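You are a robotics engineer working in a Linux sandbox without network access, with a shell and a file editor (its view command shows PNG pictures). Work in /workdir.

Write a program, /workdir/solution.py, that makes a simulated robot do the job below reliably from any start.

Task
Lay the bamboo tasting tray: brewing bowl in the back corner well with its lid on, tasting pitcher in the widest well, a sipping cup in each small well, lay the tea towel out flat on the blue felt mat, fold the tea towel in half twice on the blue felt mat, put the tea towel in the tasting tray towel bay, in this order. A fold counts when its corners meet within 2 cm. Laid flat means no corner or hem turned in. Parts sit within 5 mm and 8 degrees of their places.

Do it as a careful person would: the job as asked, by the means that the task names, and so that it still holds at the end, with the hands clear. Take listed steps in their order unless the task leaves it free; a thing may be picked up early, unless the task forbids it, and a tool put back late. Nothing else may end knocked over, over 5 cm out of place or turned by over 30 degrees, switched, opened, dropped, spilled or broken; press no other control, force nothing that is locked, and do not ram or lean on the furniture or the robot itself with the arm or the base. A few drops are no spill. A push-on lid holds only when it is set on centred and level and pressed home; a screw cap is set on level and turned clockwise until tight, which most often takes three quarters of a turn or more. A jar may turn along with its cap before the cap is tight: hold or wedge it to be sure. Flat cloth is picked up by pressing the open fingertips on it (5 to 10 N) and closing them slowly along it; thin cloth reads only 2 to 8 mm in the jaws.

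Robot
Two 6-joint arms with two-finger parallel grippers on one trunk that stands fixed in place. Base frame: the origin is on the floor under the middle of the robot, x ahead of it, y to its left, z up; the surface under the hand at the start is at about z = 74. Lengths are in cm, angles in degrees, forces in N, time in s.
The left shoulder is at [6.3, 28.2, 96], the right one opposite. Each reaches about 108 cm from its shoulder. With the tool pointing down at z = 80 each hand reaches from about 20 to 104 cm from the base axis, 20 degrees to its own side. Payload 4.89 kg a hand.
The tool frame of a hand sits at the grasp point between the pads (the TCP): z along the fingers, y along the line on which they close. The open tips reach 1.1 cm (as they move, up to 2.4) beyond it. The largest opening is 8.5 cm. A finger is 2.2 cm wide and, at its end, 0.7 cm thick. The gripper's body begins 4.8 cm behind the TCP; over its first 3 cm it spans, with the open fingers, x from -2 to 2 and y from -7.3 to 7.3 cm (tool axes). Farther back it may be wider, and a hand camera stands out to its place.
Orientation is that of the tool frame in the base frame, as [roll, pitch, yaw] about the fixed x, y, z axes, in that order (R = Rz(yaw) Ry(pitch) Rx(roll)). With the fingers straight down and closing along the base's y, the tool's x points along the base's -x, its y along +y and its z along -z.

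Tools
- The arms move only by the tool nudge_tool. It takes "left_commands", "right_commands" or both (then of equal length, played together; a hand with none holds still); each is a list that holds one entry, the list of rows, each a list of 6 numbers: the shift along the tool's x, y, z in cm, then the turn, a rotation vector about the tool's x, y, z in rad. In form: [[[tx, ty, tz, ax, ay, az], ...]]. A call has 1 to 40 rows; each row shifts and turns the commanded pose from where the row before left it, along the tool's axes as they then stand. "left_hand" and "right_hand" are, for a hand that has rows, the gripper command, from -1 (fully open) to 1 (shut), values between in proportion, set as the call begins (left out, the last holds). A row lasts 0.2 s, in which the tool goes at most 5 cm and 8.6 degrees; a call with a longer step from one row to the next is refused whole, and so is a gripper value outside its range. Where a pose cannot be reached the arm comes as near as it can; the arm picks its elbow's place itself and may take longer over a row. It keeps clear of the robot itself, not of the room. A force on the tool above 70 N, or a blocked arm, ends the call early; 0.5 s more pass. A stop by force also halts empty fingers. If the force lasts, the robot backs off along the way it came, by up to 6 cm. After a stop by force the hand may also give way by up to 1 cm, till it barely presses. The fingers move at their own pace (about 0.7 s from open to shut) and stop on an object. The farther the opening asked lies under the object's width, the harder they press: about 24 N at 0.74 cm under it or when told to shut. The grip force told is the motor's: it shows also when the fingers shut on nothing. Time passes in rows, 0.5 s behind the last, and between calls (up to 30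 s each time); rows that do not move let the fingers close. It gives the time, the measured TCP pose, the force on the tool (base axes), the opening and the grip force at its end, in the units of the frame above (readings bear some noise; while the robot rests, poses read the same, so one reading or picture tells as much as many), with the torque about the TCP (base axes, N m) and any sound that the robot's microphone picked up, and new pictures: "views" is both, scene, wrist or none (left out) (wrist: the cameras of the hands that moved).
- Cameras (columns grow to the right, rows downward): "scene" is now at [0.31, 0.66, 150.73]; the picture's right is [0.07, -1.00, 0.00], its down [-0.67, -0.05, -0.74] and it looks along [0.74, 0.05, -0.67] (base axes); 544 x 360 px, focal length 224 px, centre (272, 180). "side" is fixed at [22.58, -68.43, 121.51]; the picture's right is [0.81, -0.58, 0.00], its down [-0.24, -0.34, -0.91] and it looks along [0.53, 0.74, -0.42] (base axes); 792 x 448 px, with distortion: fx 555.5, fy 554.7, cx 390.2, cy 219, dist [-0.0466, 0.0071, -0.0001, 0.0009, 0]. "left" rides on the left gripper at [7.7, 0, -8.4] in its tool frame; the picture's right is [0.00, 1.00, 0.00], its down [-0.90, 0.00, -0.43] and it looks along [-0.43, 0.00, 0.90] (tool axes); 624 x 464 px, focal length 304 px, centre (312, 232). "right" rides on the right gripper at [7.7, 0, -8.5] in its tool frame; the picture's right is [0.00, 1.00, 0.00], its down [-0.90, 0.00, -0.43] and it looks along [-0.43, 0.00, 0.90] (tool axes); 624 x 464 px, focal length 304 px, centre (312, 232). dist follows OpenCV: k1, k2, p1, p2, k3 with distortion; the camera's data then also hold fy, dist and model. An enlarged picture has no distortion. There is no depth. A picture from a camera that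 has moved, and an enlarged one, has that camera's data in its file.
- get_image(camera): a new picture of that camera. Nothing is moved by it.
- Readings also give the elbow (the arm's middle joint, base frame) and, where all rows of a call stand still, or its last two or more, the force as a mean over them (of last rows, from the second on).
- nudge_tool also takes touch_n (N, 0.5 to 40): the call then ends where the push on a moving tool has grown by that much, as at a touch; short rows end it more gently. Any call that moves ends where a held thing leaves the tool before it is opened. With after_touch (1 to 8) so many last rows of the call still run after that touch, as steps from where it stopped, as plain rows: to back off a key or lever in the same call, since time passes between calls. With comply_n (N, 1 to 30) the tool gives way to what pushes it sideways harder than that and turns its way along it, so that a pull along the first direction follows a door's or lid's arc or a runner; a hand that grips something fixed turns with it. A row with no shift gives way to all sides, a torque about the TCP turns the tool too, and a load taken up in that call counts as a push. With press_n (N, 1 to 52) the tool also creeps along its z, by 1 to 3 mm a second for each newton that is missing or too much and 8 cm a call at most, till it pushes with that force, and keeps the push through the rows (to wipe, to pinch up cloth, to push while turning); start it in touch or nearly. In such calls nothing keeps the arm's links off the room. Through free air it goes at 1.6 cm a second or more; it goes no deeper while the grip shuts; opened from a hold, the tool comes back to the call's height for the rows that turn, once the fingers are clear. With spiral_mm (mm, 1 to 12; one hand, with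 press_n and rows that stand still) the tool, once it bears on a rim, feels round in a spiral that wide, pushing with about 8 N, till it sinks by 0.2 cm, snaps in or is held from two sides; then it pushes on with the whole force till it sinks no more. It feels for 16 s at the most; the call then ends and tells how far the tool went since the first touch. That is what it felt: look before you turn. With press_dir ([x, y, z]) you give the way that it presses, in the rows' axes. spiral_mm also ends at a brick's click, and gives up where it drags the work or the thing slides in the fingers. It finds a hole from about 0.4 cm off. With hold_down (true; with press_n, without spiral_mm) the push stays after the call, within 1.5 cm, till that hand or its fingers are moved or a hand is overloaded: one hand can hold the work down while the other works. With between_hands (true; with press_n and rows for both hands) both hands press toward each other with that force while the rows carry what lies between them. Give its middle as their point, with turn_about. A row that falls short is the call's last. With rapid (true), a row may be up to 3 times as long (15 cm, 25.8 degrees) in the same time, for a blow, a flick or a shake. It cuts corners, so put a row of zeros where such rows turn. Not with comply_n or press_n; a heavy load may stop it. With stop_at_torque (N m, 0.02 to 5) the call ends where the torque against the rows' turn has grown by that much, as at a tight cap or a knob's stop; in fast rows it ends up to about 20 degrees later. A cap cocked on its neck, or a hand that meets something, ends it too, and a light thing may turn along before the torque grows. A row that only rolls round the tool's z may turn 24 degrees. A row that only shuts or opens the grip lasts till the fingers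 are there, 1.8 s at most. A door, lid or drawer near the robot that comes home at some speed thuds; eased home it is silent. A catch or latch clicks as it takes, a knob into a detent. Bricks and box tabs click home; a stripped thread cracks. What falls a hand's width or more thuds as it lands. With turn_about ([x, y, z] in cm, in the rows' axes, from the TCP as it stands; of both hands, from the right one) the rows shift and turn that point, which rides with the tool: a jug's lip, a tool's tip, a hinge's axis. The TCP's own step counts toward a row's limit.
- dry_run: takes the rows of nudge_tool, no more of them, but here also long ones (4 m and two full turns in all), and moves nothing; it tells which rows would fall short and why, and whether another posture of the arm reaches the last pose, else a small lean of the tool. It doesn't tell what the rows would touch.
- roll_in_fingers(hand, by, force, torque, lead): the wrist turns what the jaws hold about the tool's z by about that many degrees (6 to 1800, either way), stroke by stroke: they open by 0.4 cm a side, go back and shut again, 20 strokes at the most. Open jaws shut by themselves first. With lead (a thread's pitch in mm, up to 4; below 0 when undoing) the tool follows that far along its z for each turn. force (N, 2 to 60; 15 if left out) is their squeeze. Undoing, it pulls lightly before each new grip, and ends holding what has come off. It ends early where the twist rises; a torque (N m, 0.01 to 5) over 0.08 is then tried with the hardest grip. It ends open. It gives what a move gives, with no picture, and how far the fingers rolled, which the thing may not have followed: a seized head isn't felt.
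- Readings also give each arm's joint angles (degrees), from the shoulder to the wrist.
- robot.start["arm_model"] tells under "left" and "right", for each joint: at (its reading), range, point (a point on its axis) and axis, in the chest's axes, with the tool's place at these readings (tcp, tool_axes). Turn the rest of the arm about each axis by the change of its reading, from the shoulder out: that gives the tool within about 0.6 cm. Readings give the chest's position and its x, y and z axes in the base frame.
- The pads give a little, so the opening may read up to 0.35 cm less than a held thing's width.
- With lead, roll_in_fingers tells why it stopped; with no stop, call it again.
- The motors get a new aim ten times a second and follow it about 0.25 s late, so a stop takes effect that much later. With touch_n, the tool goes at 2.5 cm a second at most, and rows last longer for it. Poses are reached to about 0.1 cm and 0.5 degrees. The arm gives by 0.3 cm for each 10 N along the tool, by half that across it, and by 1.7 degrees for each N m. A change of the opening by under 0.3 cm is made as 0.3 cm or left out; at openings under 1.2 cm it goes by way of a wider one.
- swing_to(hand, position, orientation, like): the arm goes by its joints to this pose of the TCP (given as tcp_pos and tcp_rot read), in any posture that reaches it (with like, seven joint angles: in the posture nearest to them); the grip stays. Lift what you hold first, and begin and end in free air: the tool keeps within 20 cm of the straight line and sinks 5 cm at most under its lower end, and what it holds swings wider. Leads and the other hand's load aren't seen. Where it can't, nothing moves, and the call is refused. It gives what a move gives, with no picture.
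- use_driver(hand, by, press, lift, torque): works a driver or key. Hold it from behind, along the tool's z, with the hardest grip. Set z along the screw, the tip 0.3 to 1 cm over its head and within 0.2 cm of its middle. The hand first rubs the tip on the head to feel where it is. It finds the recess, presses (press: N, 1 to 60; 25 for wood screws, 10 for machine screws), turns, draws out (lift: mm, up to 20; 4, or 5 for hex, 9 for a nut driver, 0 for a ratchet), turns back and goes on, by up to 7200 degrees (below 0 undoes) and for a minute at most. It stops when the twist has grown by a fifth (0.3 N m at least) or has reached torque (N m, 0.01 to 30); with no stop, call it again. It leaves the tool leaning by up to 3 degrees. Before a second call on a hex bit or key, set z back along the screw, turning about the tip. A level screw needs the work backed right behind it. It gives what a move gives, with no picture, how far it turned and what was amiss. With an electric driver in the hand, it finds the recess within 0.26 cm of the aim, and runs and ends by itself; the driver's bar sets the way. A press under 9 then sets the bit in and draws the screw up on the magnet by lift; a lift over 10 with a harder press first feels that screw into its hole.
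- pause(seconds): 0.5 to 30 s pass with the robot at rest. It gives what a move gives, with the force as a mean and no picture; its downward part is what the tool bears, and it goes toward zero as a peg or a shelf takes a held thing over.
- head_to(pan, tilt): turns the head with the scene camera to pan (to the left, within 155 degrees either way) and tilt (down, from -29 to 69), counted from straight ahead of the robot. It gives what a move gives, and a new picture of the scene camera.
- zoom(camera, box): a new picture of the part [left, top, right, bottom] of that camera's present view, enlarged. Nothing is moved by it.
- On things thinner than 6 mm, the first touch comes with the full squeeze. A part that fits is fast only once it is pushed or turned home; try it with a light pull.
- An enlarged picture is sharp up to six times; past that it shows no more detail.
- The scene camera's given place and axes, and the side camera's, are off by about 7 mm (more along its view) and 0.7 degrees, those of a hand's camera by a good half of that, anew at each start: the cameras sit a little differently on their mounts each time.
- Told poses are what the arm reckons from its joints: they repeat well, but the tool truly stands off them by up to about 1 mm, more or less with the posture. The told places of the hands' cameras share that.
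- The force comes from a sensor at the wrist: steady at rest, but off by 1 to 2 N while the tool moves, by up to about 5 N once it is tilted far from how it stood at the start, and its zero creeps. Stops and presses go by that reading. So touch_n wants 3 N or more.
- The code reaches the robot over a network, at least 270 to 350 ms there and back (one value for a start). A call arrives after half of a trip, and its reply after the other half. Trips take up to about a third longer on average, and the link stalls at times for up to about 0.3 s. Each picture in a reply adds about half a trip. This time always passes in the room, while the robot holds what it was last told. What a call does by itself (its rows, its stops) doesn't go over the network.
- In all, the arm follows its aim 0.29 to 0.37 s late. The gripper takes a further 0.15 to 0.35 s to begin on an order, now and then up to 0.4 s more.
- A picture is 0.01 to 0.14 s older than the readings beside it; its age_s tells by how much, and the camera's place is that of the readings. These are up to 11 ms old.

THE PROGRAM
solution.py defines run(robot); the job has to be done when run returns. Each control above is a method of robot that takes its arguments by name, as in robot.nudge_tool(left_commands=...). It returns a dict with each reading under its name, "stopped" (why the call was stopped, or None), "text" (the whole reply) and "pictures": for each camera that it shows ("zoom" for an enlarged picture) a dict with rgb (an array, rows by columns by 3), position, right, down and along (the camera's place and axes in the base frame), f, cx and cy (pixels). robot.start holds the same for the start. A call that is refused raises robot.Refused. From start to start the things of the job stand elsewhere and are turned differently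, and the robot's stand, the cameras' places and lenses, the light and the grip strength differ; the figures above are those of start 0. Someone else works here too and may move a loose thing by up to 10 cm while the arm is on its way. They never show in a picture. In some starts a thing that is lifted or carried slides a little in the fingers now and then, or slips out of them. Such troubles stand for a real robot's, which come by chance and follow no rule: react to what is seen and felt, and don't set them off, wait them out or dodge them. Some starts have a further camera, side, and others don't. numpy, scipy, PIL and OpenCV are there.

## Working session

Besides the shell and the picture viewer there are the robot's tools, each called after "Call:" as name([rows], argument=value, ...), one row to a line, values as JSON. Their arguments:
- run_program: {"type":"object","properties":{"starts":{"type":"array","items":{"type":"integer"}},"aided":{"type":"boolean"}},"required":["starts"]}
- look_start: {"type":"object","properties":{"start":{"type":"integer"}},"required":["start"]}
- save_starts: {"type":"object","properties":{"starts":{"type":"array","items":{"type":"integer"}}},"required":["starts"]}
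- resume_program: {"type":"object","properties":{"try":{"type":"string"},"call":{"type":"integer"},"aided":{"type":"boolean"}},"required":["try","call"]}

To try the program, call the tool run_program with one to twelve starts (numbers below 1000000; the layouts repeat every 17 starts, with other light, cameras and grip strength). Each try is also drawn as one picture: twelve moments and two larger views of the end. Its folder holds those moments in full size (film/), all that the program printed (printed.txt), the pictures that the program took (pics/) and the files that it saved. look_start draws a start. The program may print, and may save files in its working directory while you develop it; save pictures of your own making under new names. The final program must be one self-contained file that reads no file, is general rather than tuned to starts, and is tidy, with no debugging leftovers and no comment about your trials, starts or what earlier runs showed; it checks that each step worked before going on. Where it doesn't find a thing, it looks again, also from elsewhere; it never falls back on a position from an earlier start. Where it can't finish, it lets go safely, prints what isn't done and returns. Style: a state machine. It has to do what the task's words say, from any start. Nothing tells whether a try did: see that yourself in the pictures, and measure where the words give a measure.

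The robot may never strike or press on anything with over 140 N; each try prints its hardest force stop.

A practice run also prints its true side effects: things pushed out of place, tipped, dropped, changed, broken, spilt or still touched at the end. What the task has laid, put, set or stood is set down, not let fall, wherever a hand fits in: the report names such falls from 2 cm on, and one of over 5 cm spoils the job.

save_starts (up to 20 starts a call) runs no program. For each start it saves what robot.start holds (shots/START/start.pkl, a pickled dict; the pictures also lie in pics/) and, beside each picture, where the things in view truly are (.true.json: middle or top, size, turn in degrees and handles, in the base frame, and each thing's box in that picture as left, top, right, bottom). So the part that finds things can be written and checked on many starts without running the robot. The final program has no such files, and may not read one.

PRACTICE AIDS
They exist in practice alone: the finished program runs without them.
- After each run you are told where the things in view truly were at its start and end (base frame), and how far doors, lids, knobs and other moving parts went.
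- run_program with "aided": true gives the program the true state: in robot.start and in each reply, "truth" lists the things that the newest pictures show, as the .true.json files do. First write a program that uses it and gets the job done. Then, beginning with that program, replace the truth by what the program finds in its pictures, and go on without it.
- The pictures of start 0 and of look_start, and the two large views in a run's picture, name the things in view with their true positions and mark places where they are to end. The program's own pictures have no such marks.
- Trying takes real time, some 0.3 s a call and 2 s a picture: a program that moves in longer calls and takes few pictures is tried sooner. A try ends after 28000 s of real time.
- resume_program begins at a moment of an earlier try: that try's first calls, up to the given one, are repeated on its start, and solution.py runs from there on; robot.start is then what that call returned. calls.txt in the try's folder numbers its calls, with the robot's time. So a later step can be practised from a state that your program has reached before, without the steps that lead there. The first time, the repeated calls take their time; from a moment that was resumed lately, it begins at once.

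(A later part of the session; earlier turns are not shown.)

```bash
cd /workdir && wc -l src/*.py && cat src/p5_towel.py src/p6_cloth.py
```

```text
  134 src/p0_geometry.py
  293 src/p1_robot.py
   68 src/p2_mat.py
  246 src/p3_tray.py
  111 src/p4_serve.py
  158 src/p5_towel.py
  335 src/p6_cloth.py
  101 src/p7_fold.py
  362 src/p8_job.py
 1808 total

# ---------------------------------------------------------------- seeing the towel

TOWEL_SIZE = np.array([27.4, 29.6])
CLOTH_Z = MAT_Z + 0.15


@dataclass
class Corner:
    """A tip of the towel's outline, the two ways along the outline, and how likely it is a free corner."""
    point: np.ndarray
    onward: np.ndarray
    back: np.ndarray
    bluntness: float
    score: float
    index: int


def outward(onward):
    """The normal that points out of an anticlockwise outline."""
    return np.array([onward[1], -onward[0]])


def red_blot(patch, views, z, near):
    """The towel-coloured stretch of the patch that lies nearest to a place, and where each view is clear."""
    clear = np.array([patch.seen(view, view.clear, z) > 0.99 for view in views])
    red = np.array([patch.seen(view, view.coloured(RED), z) > 0.5 for view in views])
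    mask = ndimage.binary_closing((red | ~clear).all(0) & clear.any(0), iterations=2)
    labels, count = ndimage.label(ndimage.binary_opening(ndimage.binary_fill_holes(mask), iterations=2))
    blots = [blot for blot in (labels == k + 1 for k in range(count)) if blot.sum() * patch.step ** 2 > 80]
    if not blots:
        raise Lost("the towel is not to be seen")
    return min(blots, key=lambda blot: dist(patch.points[blot].mean(0), near)), clear


class Towel:
    """The towel's anticlockwise outline, from pictures taken from above."""
    STEP = 0.25

    def __init__(self, views, near, z=CLOTH_Z):
        self.patch = patch = Patch(near, 36.0, 0.12)
        self.mask, clear = red_blot(patch, views, z, near)
        self.area = self.mask.sum() * patch.step ** 2
        self.centre = patch.points[self.mask].mean(0)
        unseen = ~ndimage.binary_erosion(clear.any(0))
        self.whole = (ndimage.binary_dilation(self.mask, iterations=4) & unseen).sum() < 30
        inner = ndimage.binary_erosion(self.mask, iterations=3)
        self.shades = [np.where(seen & inner, np.log(patch.seen(view, view.rgb, z).mean(-1) + 0.02), np.nan)
                       for view, seen in zip(views, clear)]
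        contours, _ = cv2.findContours(self.mask.T.astype(np.uint8), cv2.RETR_EXTERNAL, cv2.CHAIN_APPROX_NONE)
        loop = ndimage.gaussian_filter1d(patch.place(max(contours, key=len)[:, 0]), 1.5, axis=0, mode="wrap")
        if cv2.contourArea(loop.astype(np.float32), oriented=True) < 0:
            loop = loop[::-1]
        way = np.r_[0, np.cumsum(np.linalg.norm(np.roll(loop, -1, 0) - loop, axis=1))]
        self.outline = np.column_stack([np.interp(np.arange(0, way[-1], self.STEP), way[:-1], part, period=way[-1])
                                        for part in loop.T])
        self.box = Rect.around(self.outline)

    def rim(self, point, normal):
        """The point, moved along the normal onto the outline close to it; None if there is none."""
        offsets = self.outline - point
        beyond = offsets @ normal
        close = (np.abs(offsets @ outward(normal)) < 1.1) & (np.abs(beyond) < 3.5)
        return point + np.percentile(beyond[close], 80) * normal if close.any() else None

    @cached_property
    def corners(self):
        """The outline's tips."""
        points = self.outline @ (1, 1j)
        bend = np.angle((np.roll(points, -8) - points) / (points - np.roll(points, 8)), deg=True)
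        tips = np.nonzero((bend > 30) & (bend == ndimage.maximum_filter1d(bend, 17, mode="wrap")))[0]
        return [self.corner(tip) for tip in tips]

    def corner(self, index):
        """Judge a tip: a free corner is square, sharp, straight and evenly lit."""
        points = np.roll(self.outline @ (1, 1j), -index)
        arms, middles, wobble = [], [], 0.0
        for arm in (points[3:20], points[-3:-20:-1]):
            along = np.polyfit(np.arange(len(arm)), arm, 1)[0]
            arms.append(along / abs(along))
            middles.append(arm.mean())
            wobble += ((arm - arm.mean()) / arms[-1]).imag.std()
        angle = np.angle(arms[1] / arms[0], deg=True) % 360
        meet = middles[0] + arms[0] * ((middles[1] - middles[0]) / arms[1]).imag / (arms[0] / arms[1]).imag
        blunt = abs(meet - points[0])
        point, onward, back = (np.array([v.real, v.imag]) for v in (meet if blunt < 0.6 else points[0], *arms))
        close = np.linalg.norm(self.patch.points - point, axis=-1) < 5
        shades = [shade[close & np.isfinite(shade)] for shade in self.shades]
        uneven = max([np.ptp(np.percentile(shade, (2, 98))) for shade in shades if len(shade) > 20], default=1.0)
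        score = np.exp(-((angle - 90) / 25) ** 2 - (wobble / 0.3) ** 2 - (blunt / 1.2) ** 2 - (uneven / 0.5) ** 2)
        return Corner(point, onward, back, blunt, score, index)

    def hems(self):
        """Pairs of tips in anticlockwise order, each with the likelihood that they are the ends of one hem."""
        pairs = []
        for first, second in permutations(self.corners, 2):
            span = dist(first.point, second.point)
            way = np.roll(self.outline, -first.index, 0)[:(second.index - first.index) % len(self.outline)]
            if 11 < span < TOWEL_SIZE[1] + 1.5 and len(way) < len(self.outline) / 2:
                bow = np.abs((way - first.point) @ outward(unit(second.point - first.point))).mean()
                shape = (max(TOWEL_SIZE[0] - span, 0) / 9) ** 2 + (bow / 2) ** 2
                pairs.append(((first.score + 0.08) * (second.score + 0.08) * np.exp(-shape), first, second))
        return sorted(pairs, key=lambda pair: -pair[0])

    @cached_property
    def quad(self):
        """The outline's points that lie farthest into the corners of its box, anticlockwise from the far right."""
        return np.array([self.outline[np.argmax(self.box.local(self.outline) @ signs)]
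                         for signs in ((1, -1), (1, 1), (-1, 1), (-1, -1))])

    @cached_property
    def dent(self):
        """How far the outline falls back, at a side or a corner, from the rectangle that its sides follow."""
        def rect(p):
            return Rect(p[:2], p[2], p[3:])

        box = rect(least_squares(lambda p: rect(p).outside(self.outline), np.r_[self.box.centre, self.box.yaw, self.box.size],
                                 loss="cauchy", f_scale=0.15).x)
        corners = [box.at(*box.size / 2 * signs) for signs in product((-1, 1), repeat=2)]
        return max(-box.outside(self.outline).min(), *(np.linalg.norm(self.outline - corner, axis=1).min() for corner in corners))

    def is_flat(self, lifts):
        """Whether it shows its whole area, with no corner or hem turned in; each lift leaves a little more crease."""
        creased = np.clip(lifts - 1, 0, 4)
        return self.area > (0.95 - 0.008 * creased) * TOWEL_SIZE.prod() and self.dent < 1.95 + 0.12 * creased

    def is_folded(self, size, slack=0.0):
        """Whether it fills a rectangle of that size: layers that are out of line make it larger and ragged."""
        excess = self.box.size - size
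        return (excess.max() < 1.3 + slack and excess.min() > -5.5
                and self.area > (0.87 - 0.1 * slack) * self.box.size.prod())

    def near_corners(self):
        """The two corners of the end that points to the robot."""
        end = self.outline[self.outline[:, 0] < self.outline[:, 0].min() + 6]
        return {hand: end[np.argmax(SIDE[hand] * end[:, 1] - end[:, 0])] for hand in HANDS}

    def flank(self, hand, x):
        """Where the line of the towel's left or right side crosses that x."""
        start = max(self.outline[:, 0].min() + 2, x + 3)
        slices = [self.outline[np.argsort(np.abs(self.outline[:, 0] - at))[:6]] for at in start + np.arange(7)]
        points = np.array([part[np.argmax(SIDE[hand] * part[:, 1])] for part in slices])
        return np.polyval(np.polyfit(*points.T, 1), x)

    def extent(self, y):
        """The least and the greatest x of the outline at that y."""
        xs = self.outline[np.abs(self.outline[:, 1] - y) < max(1.1, np.abs(self.outline[:, 1] - y).min() + 0.1), 0]
        return xs.min(), xs.max()

    def has_moved(self, view, point):
        """Whether a newer picture shows the outline near a point elsewhere."""
        patch = self.patch
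        band = ndimage.binary_dilation(self.mask, iterations=20) & ~ndimage.binary_erosion(self.mask, iterations=4)
        where = ~band & (np.linalg.norm(patch.points - point, axis=-1) < 7) & (patch.seen(view, view.clear, CLOTH_Z) > 0.99)
        red = patch.seen(view, view.coloured(RED), CLOTH_Z) > 0.5
        return any(part.sum() > 300 and (red != self.mask)[part].mean() > 0.3
                   for part in (where & self.mask, where & ~self.mask))


# ---------------------------------------------------------------- handling the towel

PINCH_FORCE = 7.0
# A pinch from above creases the cloth and catches only its top layer. Where that matters, the towel is brought
# to stand out over the table's edge, and the fingers clamp it flat from the side.
CLAMP_LEANS, CLAMP_MARGIN = (-75, -70, -65, -60, -54), 2.3
FACING_TURNS = {"left": 180, "right": 0}
FACING_SPLAYS = {"left": 14, "right": 14}


def by_tips(tips, rotation, opening=0.0):
    """The tool's pose that puts the fingertips at a point."""
    return tips - tip_reach(opening) * rotation[:, 2], rotation


def as_paths(stations):
    """A list of poses for each hand, from a list of stations that each give all hands' poses."""
    return {hand: [station[hand] for station in stations] for hand in stations[0]}


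def all_raised(poses, by):
    return {hand: raised(pose, by) for hand, pose in poses.items()}


@dataclass
class Pinch:
    """Where a hand takes the cloth: the middle between the open fingertips, and the tool's pose."""
    point: np.ndarray
    pose: tuple
    opening: float


class Cloth:
    """Looking at the towel, taking hold of it, carrying it and letting go of it."""

    def __init__(self, body, mat, edge):
        self.body, self.mat, self.edge = body, mat, edge
        self.misses = self.shakes = 0

    def tips(self, hand):
        position, rotation = self.body.pose(hand)
        return position + tip_reach(self.body.opening(hand)) * rotation[:, 2]

    def reaching(self, hand, tips, rotation):
        """The pose with shut fingertips at a point, leaning away from the arm's base as far as it has to."""
        arm = self.body.arm[hand]
        axis = np.cross(lifted(tips - arm.base, 0.0), UP)
        poses = (by_tips(tips, turn(axis, lean) @ rotation) for lean in range(0, 50, 2))
        return next((pose for pose in poses if arm.solve(*pose)["spare"] > 1.2), by_tips(tips, rotation))

    def abreast(self, middle, z, span, turns, line=90.0, lean=0.0, splays=None):
        """Both hands at a height over the mat, on a line of that heading from the right hand to the left one.

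        They close across the line, lean about it, and splay apart along it to leave room for the wrists.
        """
        along, splays = direction(line), splays or dict.fromkeys(HANDS, 2 * max(14.5 - span, 0.0))
        return {hand: self.reaching(hand, lifted(middle + SIDE[hand] * span / 2 * along, MAT_Z + z),
                                    turn(lifted(along, 0.0), lean) @ tool_down(line + turns[hand], splays[hand]))
                for hand in HANDS}

    def facing(self, points, z, lean):
        """Both hands with their fingertips over these points, closing forward and back."""
        left, right = (points[hand] for hand in HANDS)
        return self.abreast((left + right) / 2, z, dist(left, right), FACING_TURNS, heading(left - right), lean,
                            FACING_SPLAYS)

    def views_from(self, middle, z, lean=0.0):
        self.body.travel_both(self.abreast(middle, z, 22.0, FACING_TURNS, lean=lean), opening=MAX_OPENING, settle=1)
        return {hand: self.body.look(hand) for hand in HANDS}

    def look(self, near):
        """The towel as both hands see it from either side of a place."""
        views = self.views_from(np.array([min(near[0], self.mat.centre[0]) - 2, near[1]]), 26.6)
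        return Towel(list(views.values()), near)

    # ---- pinching

    def pinch(self, hand, point, yaw, opening):
        """Open fingertips on the cloth, closing across the heading yaw, as upright as may be; None if out of reach."""
        arm, z = self.body.arm[hand], MAT_Z if self.mat.outside(point) < 1 else TABLE_Z
        if point[0] < self.edge + 0.8:
            return None
        for lean in sorted(range(-36, 37, 2), key=abs):
            rotation = tool_down(yaw, lean)
            pose = by_tips(lifted(point, z + 1.1 * abs(rotation[2, 0])), rotation, opening)
            if all(arm.reaches(*raised(pose, by)) for by in (-0.5, 5.0)) and arm.solve(*pose)["spare"] > 0.7:
                return Pinch(point, pose, opening)
        return None

    def pinch_on_rim(self, hand, towel, point, normal, yaw, opening, inset):
        """A pinch on the towel's outline; after a miss it takes more of the cloth."""
        rim, more = towel.rim(point, normal), 0.4 * (self.misses % 4)
        return None if rim is None else self.pinch(hand, rim - (inset + more) * normal, yaw, opening + 1.5 * more)

    def take(self, towel, pinches):
        """See that the cloth still lies there, press the open fingertips on it and close them along it."""
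        body, hands = self.body, list(pinches)
        if None in pinches.values():
            raise Trouble("the towel is out of reach")
        body.travel_both({hand: raised(pinch.pose, 5.0) for hand, pinch in pinches.items()},
                         opening=pinches[hands[0]].opening)
        if any(towel.has_moved(body.look(hand), pinch.point) for hand, pinch in pinches.items()):
            raise Trouble("the towel is no longer where it was")
        body.move({hand: [raised(pinch.pose, 0.5)] for hand, pinch in pinches.items()}, step=0.5, touch_n=4)
        for _ in range(3):
            body.hold(hands, rows=4, press_n=PINCH_FORCE)
            if all(body.force(hand)[2] > PINCH_FORCE / 2 for hand in hands):
                break
        body.hold(hands, rows=2, opening=0.0, press_n=PINCH_FORCE)
        body.shift(hands, 0.6 * UP, step=0.4)
        for hand in hands:
            if self.holds(hand) and body.squeeze(hand) < 12:
                body.hold([hand], opening=body.opening(hand) + 0.35)
                body.hold([hand], rows=2, opening=0.0)
        self.misses = 0 if all(self.holds(hand) for hand in hands) else self.misses + 1
        if self.misses:
            raise Trouble("the fingers did not catch the towel")

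    # ---- clamping at the table's edge

    def lanes(self, towel):
        """The y at which each hand is to take the towel's near end."""
        return {hand: towel.flank(hand, self.edge - 1) - SIDE[hand] * CLAMP_MARGIN for hand in HANDS}

    def overhangs(self, towel):
        """How far the towel stands out over the edge in each lane; where it droops, a look from the front tells."""
        lanes = self.lanes(towel)
        overhangs = {hand: self.edge - towel.extent(y)[0] for hand, y in lanes.items()}
        if max(overhangs.values()) > 0:
            views = self.views_from(np.array([self.edge - 16, np.mean(list(lanes.values()))]), 22.0, -25.0)
            for hand, view in views.items():
                patch = Patch((self.edge - 6, lanes[hand]), (6.0, 0.5), 0.1)
                red = patch.seen(view, view.coloured(RED), TABLE_Z).mean(1).sum() * patch.step
                overhangs[hand] = red if red > 0.2 else min(overhangs[hand], 0.0)
        return overhangs

    def clamp(self, towel, overhangs, layers):
        """Bring the lower fingers up under the overhanging end, and shut them on so many layers."""
        body, lanes = self.body, self.lanes(towel)
        depth = np.clip(max(overhangs.values()) + 0.2, 3.5, 7.0)
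        opening = min(depth + 2.5, MAX_OPENING)

        def lower_tips(x, z, lean):
            points = {hand: np.array([self.edge + x, y]) for hand, y in lanes.items()}
            poses = {}
            for hand, (position, rotation) in self.facing(points, TABLE_Z - MAT_Z + z, lean).items():
                upward = rotation[:, 1] * np.sign(rotation[2, 1])
                middle = position + tip_reach(0.0) * rotation[:, 2] + opening / 2 * upward
                poses[hand] = by_tips(middle, rotation, opening)
            return poses

        body.travel_both(lower_tips(-4.6, 10.0, -37), opening=opening)
        ways = ([lower_tips(x, z, lean) for x, z in ((-4.8, 0.0), (-3.8, -depth), (-0.55, -depth), (-0.55, 0.9))]
                for lean in CLAMP_LEANS)
        way = next((way for way in ways if body.allows(as_paths(way))), None)
        if way is None:
            raise Trouble("the hands cannot get under the towel")
        body.go(as_paths(way[:2]), step=3.0)
        body.move(as_paths(way[2:]), step=1.0, touch_n=8)
        body.hold(HANDS, rows=2, opening=0.0)
        if min(body.opening(hand) for hand in HANDS) < 0.07 * layers:
            self.release(HANDS, opening)
            raise Trouble("the fingers did not catch all layers")

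    def held_at(self, x, z, lean):
        """Both hands at that distance from the table's edge, each straight ahead of where it is."""
        return self.facing({hand: np.array([self.edge + x, self.tips(hand)[1]]) for hand in HANDS}, z, lean)

    # ---- holding

    def span(self):
        return dist(self.tips("left")[:2], self.tips("right")[:2])

    def holds(self, hand):
        return 0.05 < self.body.opening(hand) < 2.5 and self.body.squeeze(hand) > 1.5

    def carry(self, stations, step=2.2, settle=1):
        self.body.go(as_paths(stations), step=step, settle=settle)
        if not all(self.holds(hand) for hand in stations[0]):
            raise Trouble("the towel has left the fingers")

    def release(self, hands, opening):
        """Open the fingers and draw them off the cloth: backward where they lie flat, else along themselves."""
        body, paths = self.body, {}
        body.hold(hands, rows=2, opening=opening)
        for hand in hands:
            position, rotation = body.pose(hand)
            back = -rotation[:, 2]
            ways = [(3, 0), (3, 5)]
            if back[2] < 0.7:
                back, ways = np.array([-1.0, 0.0, 0.0]), [(4.4, 0.5), (5.4, 3), (5.4, 9)]
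            paths[hand] = [(position + far * back + high * UP, rotation) for far, high in ways]
        body.move(paths, step=1.2)

    def put_down(self):
        """Lay a hanging towel on the mat, however it is held, and let go of it."""
        body = self.body
        holding = [hand for hand in HANDS if self.holds(hand)]
        height = max([self.tips(hand)[2] - MAT_Z for hand in holding], default=0.0)
        if height > 5:
            between = (self.tips("left") - self.tips("right"))[:2]
            line = heading(between)
            turns = {hand: 180 * (body.rotation(hand)[:2, 0] @ between > 0) for hand in HANDS}
            paths = as_paths([self.abreast(self.mat.centre + (x, 0), z, np.linalg.norm(between), turns, line)
                              for x, z in ((height / 4, height), (-height / 4, 2.0))])
            if len(holding) == 1 and np.linalg.norm(between) > 32 or not body.is_free(paths):
                paths = {hand: [by_tips(lifted(self.mat.centre + (x, 0), MAT_Z + z), body.rotation(hand))
                                for x, z in ((0, height), (-height / 4, 3.0))] for hand in holding[:1]}
            body.move(paths, step=2.2)
        if holding:
            self.release(HANDS if height < 5 else holding, 4.0)


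# ---------------------------------------------------------------- spreading the towel

HEM_OPENING, HEM_INSET = 3.6, 0.8
# A free corner that gets between the fingers rolls up, so they keep farther from it than from a folded tip.
CORNER_MARGIN, TIP_MARGIN = 2.1, 1.6
HANG_HEIGHT, TIP_HANG_HEIGHT, LAY_LEAN, MOST_LAYS = 31.0, 42.0, 20.0, 3
# A tip that scores less is rather a fold with the corner tucked under it; the wrist turns to swing that out.
FREE_CORNER_SCORE, SWING = 0.5, 30.0


class Spreading(Cloth):
    """The towel is lifted by the two ends of a hem, hangs out and is drawn over the mat."""

    def lift_stations(self, pinches, turns):
        left, right = (pinches[hand].point for hand in HANDS)
        middle, span, line = (left + right) / 2, dist(left, right) - 0.5, heading(left - right)
        return [self.abreast(middle + share * (self.mat.centre - middle), 6 + (HANG_HEIGHT - 6) * share, span, turns,
                             line + share * wrap(90 - line)) for share in np.linspace(0, 1, 5)]

    def lay_stations(self, span, turns, swung):
        """The hanging towel touches down beyond the mat's middle and is drawn out towards the robot."""
        return [*(self.abreast(self.mat.centre + (x, 0), z, span, swung, lean=lean) for x, z, lean in (
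                    (0, HANG_HEIGHT, 0), (22, HANG_HEIGHT, 0), (22, 29, 0), (17, 23, 0), (-10.5, 5, 0), (-10.5, 5, -25))),
                self.abreast(self.mat.centre + (-14.2, 0), 1.4, span, turns, lean=LAY_LEAN)]

    def plan_lift(self, towel):
        """The best hem to lift the towel by, as each hand's pinch and its turns against the hem; None if none does.

        Turning the towel over leaves its creases standing up, which matters the more, the flatter it lies.
        """
        most, best = 0.0, None
        flip_worth = 0.25 if towel.area > 0.8 * TOWEL_SIZE.prod() else 0.6
        for merit, first, second in towel.hems():
            tucked = {"left": first.score < min(second.score, FREE_CORNER_SCORE),
                      "right": second.score < min(first.score, FREE_CORNER_SCORE)}
            margins = [TIP_MARGIN if tucked[hand] else CORNER_MARGIN for hand in HANDS]
            ends = [(first.point + margins[0] * first.onward, outward(first.onward), heading(first.onward)),
                    (second.point + margins[1] * second.back, -outward(second.back), heading(second.back))]
            for flipped, halves in product((False, True), product((0, 180), repeat=2)):
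                worth = merit * (flip_worth if flipped else 1.0) * 0.97 ** (sum(halves) / 180)
                if worth <= most:
                    continue
                pinches = {hand: self.pinch_on_rim(hand, towel, point, normal, yaw + half, HEM_OPENING, HEM_INSET)
                           for hand, (point, normal, yaw), half in zip(HANDS, ends[::-1] if flipped else ends, halves)}
                if None in pinches.values():
                    continue
                turns = {"left": 180 + halves[0], "right": halves[1]}
                swung = {hand: turns[hand] - SIDE[hand] * SWING * (tucked[hand] and not flipped) for hand in HANDS}
                poses = {hand: pinch.pose for hand, pinch in pinches.items()}
                stations = [poses, *self.lift_stations(pinches, turns), *self.lay_stations(26.0, turns, swung)]
                if self.body.is_free(as_paths(stations), start=all_raised(poses, 5)):
                    most, best = worth, (pinches, turns, swung)
        return best

    def pull(self):
        """How hard the towel draws the hands together."""
        self.body.hold(HANDS, rows=3)
        return (self.body.force("right") - self.body.force("left"))[1] / 2

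    def stretch(self, turns):
        """Part the hands till the hem between them is just taut; gives their distance."""
        span, slack = self.span(), self.pull()
        while span < 31:
            span += 1.0
            self.carry([self.abreast(self.mat.centre, HANG_HEIGHT, span, turns)], step=0.4, settle=0)
            pull = self.pull() - slack
            if pull > 0.9:
                return span - pull / 2.2
        return span

    def pat(self, points):
        """Press the shut fingertips on the creases at these points."""
        body = self.body
        body.travel_both(self.facing(points, 3.5, 0.0), opening=0.0, settle=2)
        body.move(as_paths([self.facing(points, 0.0, 0.0)]), step=0.5, touch_n=6)
        body.hold(HANDS, rows=3, press_n=10)
        body.shift(HANDS, 5 * UP, step=1.5)

    def lies_wide(self):
        """Whether the far part of the towel, as the holding hands see it, has come down at its full width."""
        outline = Towel([self.body.look(hand) for hand in HANDS], self.mat.centre).outline
        behind = outline[:, 0].max() - outline[:, 0]
        slices = [outline[np.abs(behind - at) < 0.5, 1] for at in np.arange(2.5, 14)]
        return all(len(ys) and np.ptp(ys) > TOWEL_SIZE.min() - 1.4 for ys in slices)

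    def spread(self, towel, pinches, turns, swung):
        self.take(towel, pinches)
        self.carry(self.lift_stations(pinches, turns), step=2.5)
        stations = self.lay_stations(self.stretch(turns), turns, swung)
        for _ in range(MOST_LAYS):
            self.carry(stations[:2], settle=10)
            self.carry(stations[2:-1])
            if self.lies_wide():
                break
        self.carry(stations[-1:])
        creases = {hand: self.tips(hand)[:2] for hand in HANDS}
        self.release(HANDS, 5.5)
        self.pat(creases)

    def shake_out(self, towel):
        """Lift the towel by the top layer at one tip till it hangs free, and draw it slantwise over the mat."""
        body = self.body
        body.park(*HANDS)
        tips = np.roll(sorted(towel.corners, key=lambda corner: corner.point.sum()), -self.shakes)
        self.shakes += 1
        for corner, hand, half in product(tips, HANDS[::-1], (0, 180)):
            inward = unit(corner.onward + corner.back)
            point = np.maximum(corner.point + 3.2 * inward, (self.edge + 2.6, -np.inf))
            pinch = self.pinch(hand, point, heading(inward) + half, 4.2 + 0.6 * (self.misses % 4))
            if pinch is None:
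                continue
            places = [(point - self.mat.centre, 5), ((0, 0), TIP_HANG_HEIGHT), ((20, 20 * SIDE[hand]), TIP_HANG_HEIGHT),
                      ((-13, -12 * SIDE[hand]), 5), ((-15, -14 * SIDE[hand]), 1.6)]
            stations = [{hand: self.reaching(hand, lifted(self.mat.centre + place, MAT_Z + z),
                                             tool_down(heading(inward) + half))} for place, z in places]
            if body.is_free(as_paths(stations), start={hand: pinch.pose}):
                self.take(towel, {hand: pinch})
                self.carry(stations[:3], settle=10)
                self.carry(stations[3:])
                return self.release([hand], 5.5)
        raise Trouble("no way to take the towel")
```

```bash
cd /workdir && cat src/p7_fold.py src/p8_job.py
```

```text
# ---------------------------------------------------------------- folding and stowing the towel

STRIP_OVERHANG, SQUARE_OVERHANG = 3.4, 4.5
# The fold gives under the pushing fingers, and more so on the right, where its layers lie loose.
PUSH_LEAN, PUSH_SLACK = -40.0, {"left": 1.15, "right": 1.5}
# Over the bay the left hand stands more upright, to keep clear of the tea things.
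BAY_SPLAYS = {"left": 4, "right": 20}


def halved(size, axis):
    return size / np.where(np.arange(2) == axis, 2, 1)


class Folding(Spreading):
    """The two folds, and the way of the folded towel into the bay."""

    def fold_flat(self, towel, length):
        """Lift the flat towel by its middle line till both halves hang, and draw it down to the left."""
        turns, (far_right, far_left, near_left, near_right) = dict.fromkeys(HANDS, 180), towel.quad
        half = length / 2 - 0.1
        ends = {"left": far_left + half * unit(near_left - far_left),
                "right": far_right + half * unit(near_right - far_right)}
        line = heading(ends["left"] - ends["right"])
        self.take(towel, {hand: self.pinch_on_rim(hand, towel, end, SIDE[hand] * direction(line), line + 180, 4.0, 1.6)
                          for hand, end in ends.items()})
        left, right = (self.tips(hand)[:2] for hand in HANDS)
        middle, span, line = (left + right) / 2, dist(left, right) - 0.2, heading(left - right)
        goal = self.mat.centre + (-2.5, 5.5)
        above = goal - (0, half + 3)
        self.carry([self.abreast(middle, 1.7, span, turns, line)]
                   + [self.abreast(middle + share * (above - middle), half + 0.5, span, turns,
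                                   line + share * wrap(180 - line)) for share in np.linspace(0, 1, 5)])
        self.carry([self.abreast(goal - (0, short), z, span, turns, 180, lean)
                    for short, z, lean in ((half - 1, half - 3, 0), (3.5, 3.5, 15), (0, 1.3, 15))], step=1.2)
        self.release(HANDS, 2.6)

    def slide_strip(self, towel, overhangs):
        """Take the once folded towel by its spine and slide it out over the edge."""
        _, far, near, _ = towel.quad
        along = unit(far - near)
        self.take(towel, {hand: self.pinch_on_rim(hand, towel, point, -outward(along), heading(along), 3.0, 0.6)
                          for hand, point in (("left", near + 1.9 * along), ("right", far - 1.9 * along))})
        by = np.array([np.mean(list(overhangs.values())) - STRIP_OVERHANG, 0.0, 0.0])
        start = {hand: raised(self.body.pose(hand), 0.4) for hand in HANDS}
        self.carry([start, {hand: (position + by, rotation) for hand, (position, rotation) in start.items()}], step=1.0)
        self.release(HANDS, 2.6)

    def push_square(self, towel, overhangs):
        """Push the twice folded towel out over the edge from behind; the fingers lean over it and keep it down."""
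        ys = {hand: towel.centre[1] + 4.2 * SIDE[hand] for hand in HANDS}
        starts = {hand: towel.extent(y)[1] + 1.5 for hand, y in ys.items()}
        ends = {hand: max(starts[hand] - PUSH_SLACK[hand] + overhangs[hand] - SQUARE_OVERHANG, self.edge + 7.5)
                for hand in HANDS}

        def behind(xs, back, z):
            poses = self.facing({hand: np.array([xs[hand] + back, ys[hand]]) for hand in HANDS}, 0.0, PUSH_LEAN)
            return {hand: raised(pose, MAT_Z + z - gripper_points(*pose, 0.0)[:, 2].min())
                    for hand, pose in poses.items()}

        self.body.travel_both(behind(starts, 1.6, 5.0), opening=0.0)
        self.body.go(as_paths([behind(starts, 1.6, 1.0)]), step=2.0)
        self.body.move(as_paths([behind(starts, 1.6, 0.08)]), step=0.4, touch_n=3)
        self.body.go(as_paths([behind(starts, 0.0, 0.1), behind(ends, 0.0, 0.1)]), step=0.6)
        self.body.go(as_paths([behind(ends, 2.0, 0.5), behind(ends, 2.0, 7.0)]), step=1.5)

    def fold_strip(self, towel, overhangs, lengths):
        """Hang the strip by one end, lay the other end down, go over it and bring the held end back onto it."""
        self.clamp(towel, overhangs, 2)
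        corners = {hand: np.array([towel.extent(y)[1] - lengths[hand] - self.edge + 1.0,
                                   y + SIDE[hand] * CLAMP_MARGIN - self.tips(hand)[1]])
                   for hand, y in self.lanes(towel).items()}
        length = np.mean(list(lengths.values()))
        free = length + np.mean([corner[0] for corner in corners.values()])
        half, span = free - length / 2, self.span()
        self.carry([self.held_at(*station) for station in ((2, 5, -60), (5, 15, -35), (8, free + 2.5, 0),
                                                           (6, free + 1.5, 0))], step=2.0)
        self.carry([self.held_at(*station) for station in ((9.5, free - 3, 0), (free + 1.5, 11, 8), (free + 4.5, 10, 8),
                                                           (free - 1, half - 0.5, -5))], step=1.5)
        laid = Towel([self.body.look(hand) for hand in HANDS], np.array([self.edge + 16, towel.centre[1]]))
        left, right = (point - corners[hand] for hand, point in laid.near_corners().items())
        middle, line = (left + right) / 2, heading(left - right)
        self.carry([self.abreast(middle + short * direction(line - 90), z, span, FACING_TURNS, line, lean, FACING_SPLAYS)
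                    for short, z, lean in ((0.45 * half, 0.72 * half, -25), (1.6, 4.2, -48), (0.1, 1.9, -62))],
                   step=1.2)
        self.release(HANDS, 1.5)

    def stow(self, towel, overhangs, length, bay):
        """Hang the folded towel by its open end over the bay's far side and draw it down into it."""
        self.clamp(towel, overhangs, 4)
        free = length + 1.0 - np.mean(list(overhangs.values()))
        span, end = self.span(), length / 2 - free + 0.7

        def over_bay(x, z, lean):
            return self.abreast(bay.at(x, 0.7), z, span, FACING_TURNS, bay.yaw + 90, lean, BAY_SPLAYS)

        self.carry([self.held_at(2, 5, -60), self.held_at(6, free + 5, -15), over_bay(10, free + 5, -10),
                    over_bay(10, free + 2, -10)], step=2.0)
        self.carry([over_bay(9, free + 0.4, -15), over_bay(5.2, free - 2.5, -25), over_bay(end + 2.7, 4.0, -45),
                    over_bay(end, 2.4, -52)], step=1.2)
        self.release(HANDS, 1.5)
# ---------------------------------------------------------------- the job

STEPS = ("lay the tea things in the tray", "lay the towel out flat on the mat", "fold the towel in half",
         "fold it in half again", "put it in the bay")
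CRUMPLED, SPREAD, FOLDED_ONCE, FOLDED_TWICE, STOWED = range(5)
MOST_VISITS = {"find_mat": 6, "calibrate_cameras": 3, "measure_table": 3, "inspect_tray": 24, "take_thing": 18,
               "carry_thing": 16, "set_thing_down": 16, "inspect_towel": 70}
# So often a step with the towel is tried before the towel is spread anew.
MOST_TRIES = 3


class Job:
    """A state machine: each state is a method that does one step, checks it and gives the next state."""

    def __init__(self, robot):
        self.robot = robot
        self.body = Body(robot)
        self.mat = self.table = self.cloth = None
        self.mat_views = []
        self.visits, self.tries = Counter(), Counter()
        self.fallback = self.find_mat
        self.tray_laid, self.stage = False, CRUMPLED
        self.bowl_offset = np.zeros(2)
        self.thing = self.grip = self.turn_by = self.target = None
        self.towel = self.towel_place = self.flat_size = self.lengths = self.overhangs = None
        self.area_at_lift = 0.0

    def run(self):
        state = self.find_mat
        while state is not None and self.visits[state.__name__] < MOST_VISITS.get(state.__name__, 12):
            self.visits[state.__name__] += 1
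            self.tries[state.__name__] += 1
            try:
                state = state()
            except (Trouble, self.robot.Refused) as trouble:
                print(f"{state.__name__}: {trouble}")
                self.let_go()
                state = self.find_towel if isinstance(trouble, Lost) else self.fallback
        self.let_go()
        left_over = STEPS[:1] * (not self.tray_laid) + STEPS[1 + self.stage:]
        print("Not done: " + "; ".join(left_over) if left_over else "Done.")

    def let_go(self):
        """Set down whatever the hands hold, open them and lift them clear."""
        body = self.body
        if self.fallback == self.inspect_towel:
            self.cloth.put_down()
        for hand in HANDS:
            if body.squeeze(hand) > 2 and body.opening(hand) > 1.2:
                body.shift([hand], (TABLE_Z + 2 - body.position(hand)[2]) * UP, step=0.3, touch_n=4)
                body.hold([hand], opening=min(body.opening(hand) + 1.8, MAX_OPENING))
            if body.position(hand)[2] < TABLE_Z + 14:
                body.shift([hand], (TABLE_Z + 15 - body.position(hand)[2]) * UP)
            if body.opening(hand) < MAX_OPENING - 0.3:
                body.hold([hand], opening=MAX_OPENING)

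    def look_around(self, attempt):
        """A picture from the head, which turns elsewhere with each attempt."""
        return self.body.overview(pan=(-30, 0, 30)[attempt % 3])

    # ---- finding the work place

    def find_mat(self):
        """Find the mat with the head's camera, turning the head if it isn't in the picture."""
        view = self.look_around(self.visits["find_mat"])
        view = replace(view, clear=(view.hsv[..., 0] > 211).astype(np.float32) + (view.hsv[..., 0] < 190))
        self.mat = rough_place([view], BLUE, MAT_Z, Rect(np.array([82.0, 0.0]), 0.0, np.array([70.0, 150.0])), 6.0)
        if self.mat is None:
            return self.find_mat
        return self.calibrate_cameras

    def calibrate_cameras(self):
        """Each hand looks at the mat from several sides, which shows how its camera is really mounted."""
        body = self.body
        for hand, other in (("right", "left"), ("left", "right")):
            body.park(other)
            body.camera_error[hand], views = np.zeros(6), []
            for x, y, z, yaw, lean in ((-4, 3, 29, 80, 0), (-11, 8, 26, 0, 0), (0, 0, 14, 0, 0),
                                       (-1, 3, 16, -90, -15), (-4, 3, 29, -90, 0)):
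                place = lifted(self.mat.centre + (x, y * SIDE[hand]), TABLE_Z + z)
                body.travel(hand, (place, tool_down(yaw * SIDE[hand], lean)), opening=MAX_OPENING, settle=1)
                views.append(body.look(hand))
            result = calibrate(views, self.mat.centre)
            if result is None:
                raise Trouble("the mat's outline is not clear")
            body.camera_error[hand], self.mat = result
            self.mat_views += [view.shifted(body.camera_error[hand]) for view in views]
        return self.measure_table

    def look_down(self, places):
        """The left hand's pictures from over these places, which count from the middle of the mat."""
        body, views = self.body, []
        for place in sorted(places, key=lambda place: place[1], reverse=body.position("left")[1] > 22):
            body.travel("left", (lifted(self.mat.centre + place, TABLE_Z + 23), tool_down(-110, -25)),
                        opening=MAX_OPENING, settle=1)
            views.append(body.look("left"))
        return views

    def measure_table(self):
        """Find the table's front edge, over which the towel is to stand out, and the edges by the walls."""
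        body, mat = self.body, self.mat
        self.fallback = self.measure_table
        views = self.mat_views + self.look_down(np.array([(-1, 16), (13, 41)]) - 4 * self.visits["measure_table"])
        front, back, left = (table_edge(views, mat.centre + start, np.array(way)) for start, way in (
            ((-mat.size[0] / 2 - 1, 0), (-1, 0)), ((mat.size[0] / 2 + 1, 0), (1, 0)), ((15, 42), (0, 1))))
        body.walls = np.array([back, left]) + WALL_GAP
        self.table, self.cloth = Table(body, mat), Folding(body, mat, front)
        return self.inspect_tray

    # ---- the tea things

    def survey(self):
        """Look over the table's left part, and from further places if something is missing."""
        table, views = self.table, []
        area = Rect(self.mat.centre + (5, 25), 0.0, np.array([58.0, 80.0]))
        for places in (((-1, 8), (5, 24), (9, 41), (-5, 41)), ((-12, -5), (-8, 20), (10, 30), (-8, 48))):
            views += self.look_down(places)
            tray = find_tray(views, area, table.tray)
            if tray is None:
                continue
            table.tray = tray
            table.things = find_things(views, area, table.tray, self.mat)
            lid = self.seated(LID, lifted(table.tray.at(*WELLS[0][1]), WELL_Z + LID_SEAT), 1.5)
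            if lid is not None:
                table.things = [thing for thing in table.things if thing.kind is not BOWL]
                table.things.append(Thing(BOWL, lifted(table.tray.at(*WELLS[0][1] + self.bowl_offset), WELL_Z)))
            if len(table.things) + (self.grip is not None) >= sum(kind.count for kind in KINDS):
                break
        if tray is None:
            raise Trouble("the tray is not to be seen")
        return views

    def seated(self, kind, goal, within=0.35):
        return next((thing for thing in self.table.things if thing.kind is kind
                     and dist(thing.foot[:2], goal[:2]) < within and abs(thing.foot[2] - goal[2]) < 0.5), None)

    def goal(self, kind, well):
        if kind is LID:
            return lifted(self.table.tray.at(*well + self.bowl_offset), WELL_Z + LID_SEAT)
        return lifted(self.table.tray.at(*well), WELL_Z)

    def inspect_tray(self):
        """See which things sit in their places, and choose the next one."""
        self.grip, self.tray_laid, self.fallback = None, False, self.inspect_tray
        self.body.park("right")
        views, table, done = self.survey(), self.table, []
        for kind, well, _ in (WELLS[0], (LID, *WELLS[0][1:]), *WELLS[1:]):
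            goal = self.goal(kind, well)
            thing = self.seated(kind, goal)
            if thing is None:
                break
            done.append(thing)
            if kind is BOWL:
                self.bowl_offset = table.tray.local(thing.foot) - well
        else:
            self.tray_laid = True
            return self.withdraw if self.stage == STOWED else self.find_towel
        spare = [thing for thing in table.things if thing.kind is kind and not any(thing is d for d in done)]
        if not spare:
            raise Trouble(f"the {kind.name} is not to be seen")
        self.thing, self.target = min(spare, key=lambda thing: dist(thing.foot, goal)), goal
        self.turn_by = wrap(table.tray.yaw - spout_heading(views, self.thing)) if kind is PITCHER else None
        return self.take_thing

    def ignored(self):
        """The things that the held one may come close to."""
        return [self.thing] + [thing for thing in self.table.things if thing.kind is BOWL and self.thing.kind is LID
                               and thing.foot[2] > TABLE_Z + 1]

    def take_thing(self):
        """Come down on the thing, looking again on the way, and grip it."""
        body, table, thing = self.body, self.table, self.thing
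        kind = thing.kind
        grip = table.plan_grip(thing, self.target, self.ignored(), self.turn_by)
        if grip is None:
            self.target, self.turn_by = table.free_spot(thing), None
            grip = table.plan_grip(thing, self.target, self.ignored(), None)
        if grip is None:
            raise Trouble(f"no way to take the {kind.name}")
        body.travel("left", raised(grip.pose(thing.foot), HOVER), opening=MAX_OPENING, settle=1)
        for height in (kind.bite + 1.5, 0.0):
            view = body.look("left")
            seen = locate([view], kind, thing.foot, 1.0)
            if seen.score < LEAST_SCORE or dist(seen.foot, thing.foot) > 0.7 or self.neighbour_moved(view):
                self.let_go()
                return self.inspect_tray
            thing.foot = seen.foot
            if height:
                body.go({"left": [raised(grip.pose(thing.foot), height)]}, step=2.5, opening=grip.opening, settle=1)
        if body.move({"left": [grip.pose(thing.foot)]}, step=0.3, touch_n=5):
            if body.position("left")[2] > grip.pose(thing.foot)[0][2] + 0.4:
                raise Trouble(f"the fingers met something beside the {kind.name}")
            body.shift(["left"], 0.12 * UP)
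        body.hold(["left"], opening=max(kind.grip_width - 1.2, 0.0))
        if abs(body.opening("left") - kind.grip_width) > 0.55 or body.squeeze("left") < 5:
            body.hold(["left"], opening=grip.opening)
            raise Trouble(f"the {kind.name} is not in the fingers")
        self.grip = grip
        return self.carry_thing

    def neighbour_moved(self, view):
        """Whether a thing that this picture should show is gone from its place."""
        for thing in self.table.things:
            if (thing is not self.thing and thing.foot[2] < TABLE_Z + 1 and dist(thing.foot, self.thing.foot) < 18
                    and view.sample(view.clear, thing.rim[None]).min() > 0.9
                    and locate([view], thing.kind, thing.foot, 0.8).score < 0.7 * LEAST_SCORE):
                return True
        return False

    def carry_thing(self):
        """Lift the thing and carry it low to its place; it goes back if it slides or the tray has moved."""
        body, table, grip, thing = self.body, self.table, self.grip, self.thing
        foot = body.position("left") - grip.pose(np.zeros(3))[0]
        cost, release = table.best_release(grip, self.target, self.ignored(), self.turn_by)
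        if cost == np.inf:
            raise Trouble(f"no room to set the {thing.kind.name} down")
        path = table.carry_path(grip, foot, release, self.target, self.ignored())
        gripped = body.look("left")
        body.go({"left": path[:1]}, step=1.2, settle=2)
        if sameness(gripped, body.look("left"), thing) < LEAST_SAMENESS:
            print(f"The {thing.kind.name} has slid in the fingers.")
            self.target = foot
            return self.set_thing_down
        body.go({"left": path[1:]}, step=2.5, settle=1)
        if body.opening("left") < thing.kind.grip_width - 0.8:
            raise Trouble(f"the {thing.kind.name} has left the fingers")
        held = Thing(thing.kind, body.position("left") - release.pose(np.zeros(3))[0])
        view = body.look("left").without(np.vstack([held.rim, lifted(held.rim, held.foot[2])]))
        if table.tray.outside(self.target) < 0 and fit_tray([view], table.tray, 0.45)[1] < 0.2:
            print("The tray is no longer where it was.")
            body.go({"left": path[-2::-1]}, step=2.5)
            self.target = foot
        else:
            self.grip = release
        return self.set_thing_down

    def set_thing_down(self):
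        """Lower the thing till it touches; if it meets the edge of its seat, feel round for the lowest spot."""
        body = self.body
        position, rotation = self.grip.pose(self.target)

        def height_at(offset, rise):
            for stop, rise in ((0.7, rise), (-1.3, 0.0)):
                z = body.position("left")[2] + rise
                body.go({"left": [raised(body.pose("left"), rise), (lifted(position[:2] + offset, z), rotation)]},
                        step=0.5)
                if body.shift(["left"], (position[2] + stop - z) * UP, step=0.13, touch_n=3.5):
                    break
            return body.position("left")[2] - position[2]

        offsets = [np.zeros(2), *(0.35 * direction(np.arange(0, 360, 60)).T)]
        heights = [height_at(offsets[0], 0.0)]
        if self.table.tray.outside(self.target) < 0:
            while heights[-1] > max(0.27, heights[0] - 0.25) and len(heights) < len(offsets):
                heights.append(height_at(offsets[len(heights)], 0.9))
            if heights[-1] > max(0.27, heights[0] - 0.25):
                height_at(offsets[0], 0.9)
        body.hold(["left"], opening=self.grip.opening)
        body.shift(["left"], (HOVER - 2) * UP, step=2.0)
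        body.hold(["left"], opening=MAX_OPENING)
        return self.inspect_tray

    # ---- the towel

    def find_towel(self):
        """With the hands out of the way, the head's camera shows roughly where the towel lies."""
        self.body.park(*HANDS)
        patch = Patch(self.mat.centre, (32.0, 60.0), 0.4)
        blot, _ = red_blot(patch, [self.look_around(self.visits["find_towel"])], CLOTH_Z, self.mat.centre)
        self.towel_place, self.fallback = patch.points[blot].mean(0), self.inspect_towel
        return self.inspect_towel

    def inspect_towel(self):
        """Look at the towel, and go on with the step that suits its shape, unless that has failed too often."""
        towel = self.towel = self.cloth.look(self.towel_place)
        looked_at, self.towel_place = self.towel_place, towel.centre
        if not towel.whole and dist(looked_at, towel.centre) > 3:
            return self.inspect_towel
        self.stage, step = self.judge(towel)
        if self.stage not in (CRUMPLED, STOWED) and self.tries[step.__name__] >= MOST_TRIES:
            return self.spread_towel
        return step

    def judge(self, towel):
        """How far the towel has come, and the step that is due."""
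        on_mat = self.mat.outside(towel.outline).max() < 1.0
        if on_mat and towel.is_flat(self.visits["spread_towel"]):
            self.flat_size = np.sort(TOWEL_SIZE)[np.argsort(towel.box.size)]
            return SPREAD, self.fold_once
        if self.stage == CRUMPLED or abs(towel.box.yaw) > 20:
            return CRUMPLED, self.spread_towel
        if on_mat:
            self.lengths = {hand: np.ptp(towel.extent(y)) for hand, y in self.cloth.lanes(towel).items()}
        strip = halved(self.flat_size, 0)[::-1]
        if towel.is_folded(strip) and (on_mat or self.stage >= FOLDED_ONCE):
            return FOLDED_ONCE, self.fold_again if self.hangs_over(STRIP_OVERHANG) else self.slide_strip
        slack = 1.2 if self.stage >= FOLDED_TWICE else 0.0
        if towel.is_folded(halved(strip, 0), slack) and self.stage >= (FOLDED_ONCE if on_mat else FOLDED_TWICE):
            if bay_of(self.table.tray).outside(towel.outline).max() < 0.3:
                return STOWED, self.inspect_tray
            if self.table.tray.outside(towel.outline).min() > 0:
                return FOLDED_TWICE, self.stow_square if self.hangs_over(SQUARE_OVERHANG) else self.push_square
        return CRUMPLED, self.spread_towel

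    def hangs_over(self, wanted):
        """Whether the towel stands out over the table's edge far enough for both hands."""
        self.overhangs = self.cloth.overhangs(self.towel)
        return min(self.overhangs.values()) > 0.67 * wanted

    def spread_towel(self):
        """Lift the towel by a hem; by one tip if there is none, or if the last lift did not open it further."""
        towel, cloth = self.towel, self.cloth
        opened = towel.area > min(1.1 * self.area_at_lift, 0.7 * TOWEL_SIZE.prod())
        lift = cloth.plan_lift(towel) if opened and self.tries["spread_towel"] <= MOST_TRIES else None
        self.stage = CRUMPLED
        if lift is None:
            cloth.shake_out(towel)
        else:
            cloth.spread(towel, *lift)
        self.area_at_lift = 0.0 if lift is None else towel.area
        self.tries.clear()
        self.towel_place = self.mat.centre
        return self.inspect_towel

    def fold_once(self):
        self.towel_place = self.mat.centre
        self.cloth.fold_flat(self.towel, self.flat_size[0])
        return self.inspect_towel

    def slide_strip(self):
        self.towel_place = np.array([self.cloth.edge + 4, self.towel.centre[1]])
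        self.cloth.slide_strip(self.towel, self.overhangs)
        return self.inspect_towel

    def fold_again(self):
        self.cloth.fold_strip(self.towel, self.overhangs, self.lengths)
        self.towel_place = np.array([self.cloth.edge + 14, self.towel.centre[1]])
        return self.find_bay

    def find_bay(self):
        """See where the tray stands now."""
        self.body.park("right")
        self.survey()
        return self.inspect_towel

    def push_square(self):
        self.towel_place = np.array([self.cloth.edge + 2, self.towel.centre[1]])
        self.cloth.push_square(self.towel, self.overhangs)
        return self.inspect_towel

    def stow_square(self):
        bay = bay_of(self.table.tray)
        self.cloth.stow(self.towel, self.overhangs, np.mean(list(self.lengths.values())), bay)
        self.towel_place = bay.centre
        return self.inspect_towel

    def withdraw(self):
        self.body.park(*HANDS)


def run(robot):
    Job(robot).run()
```

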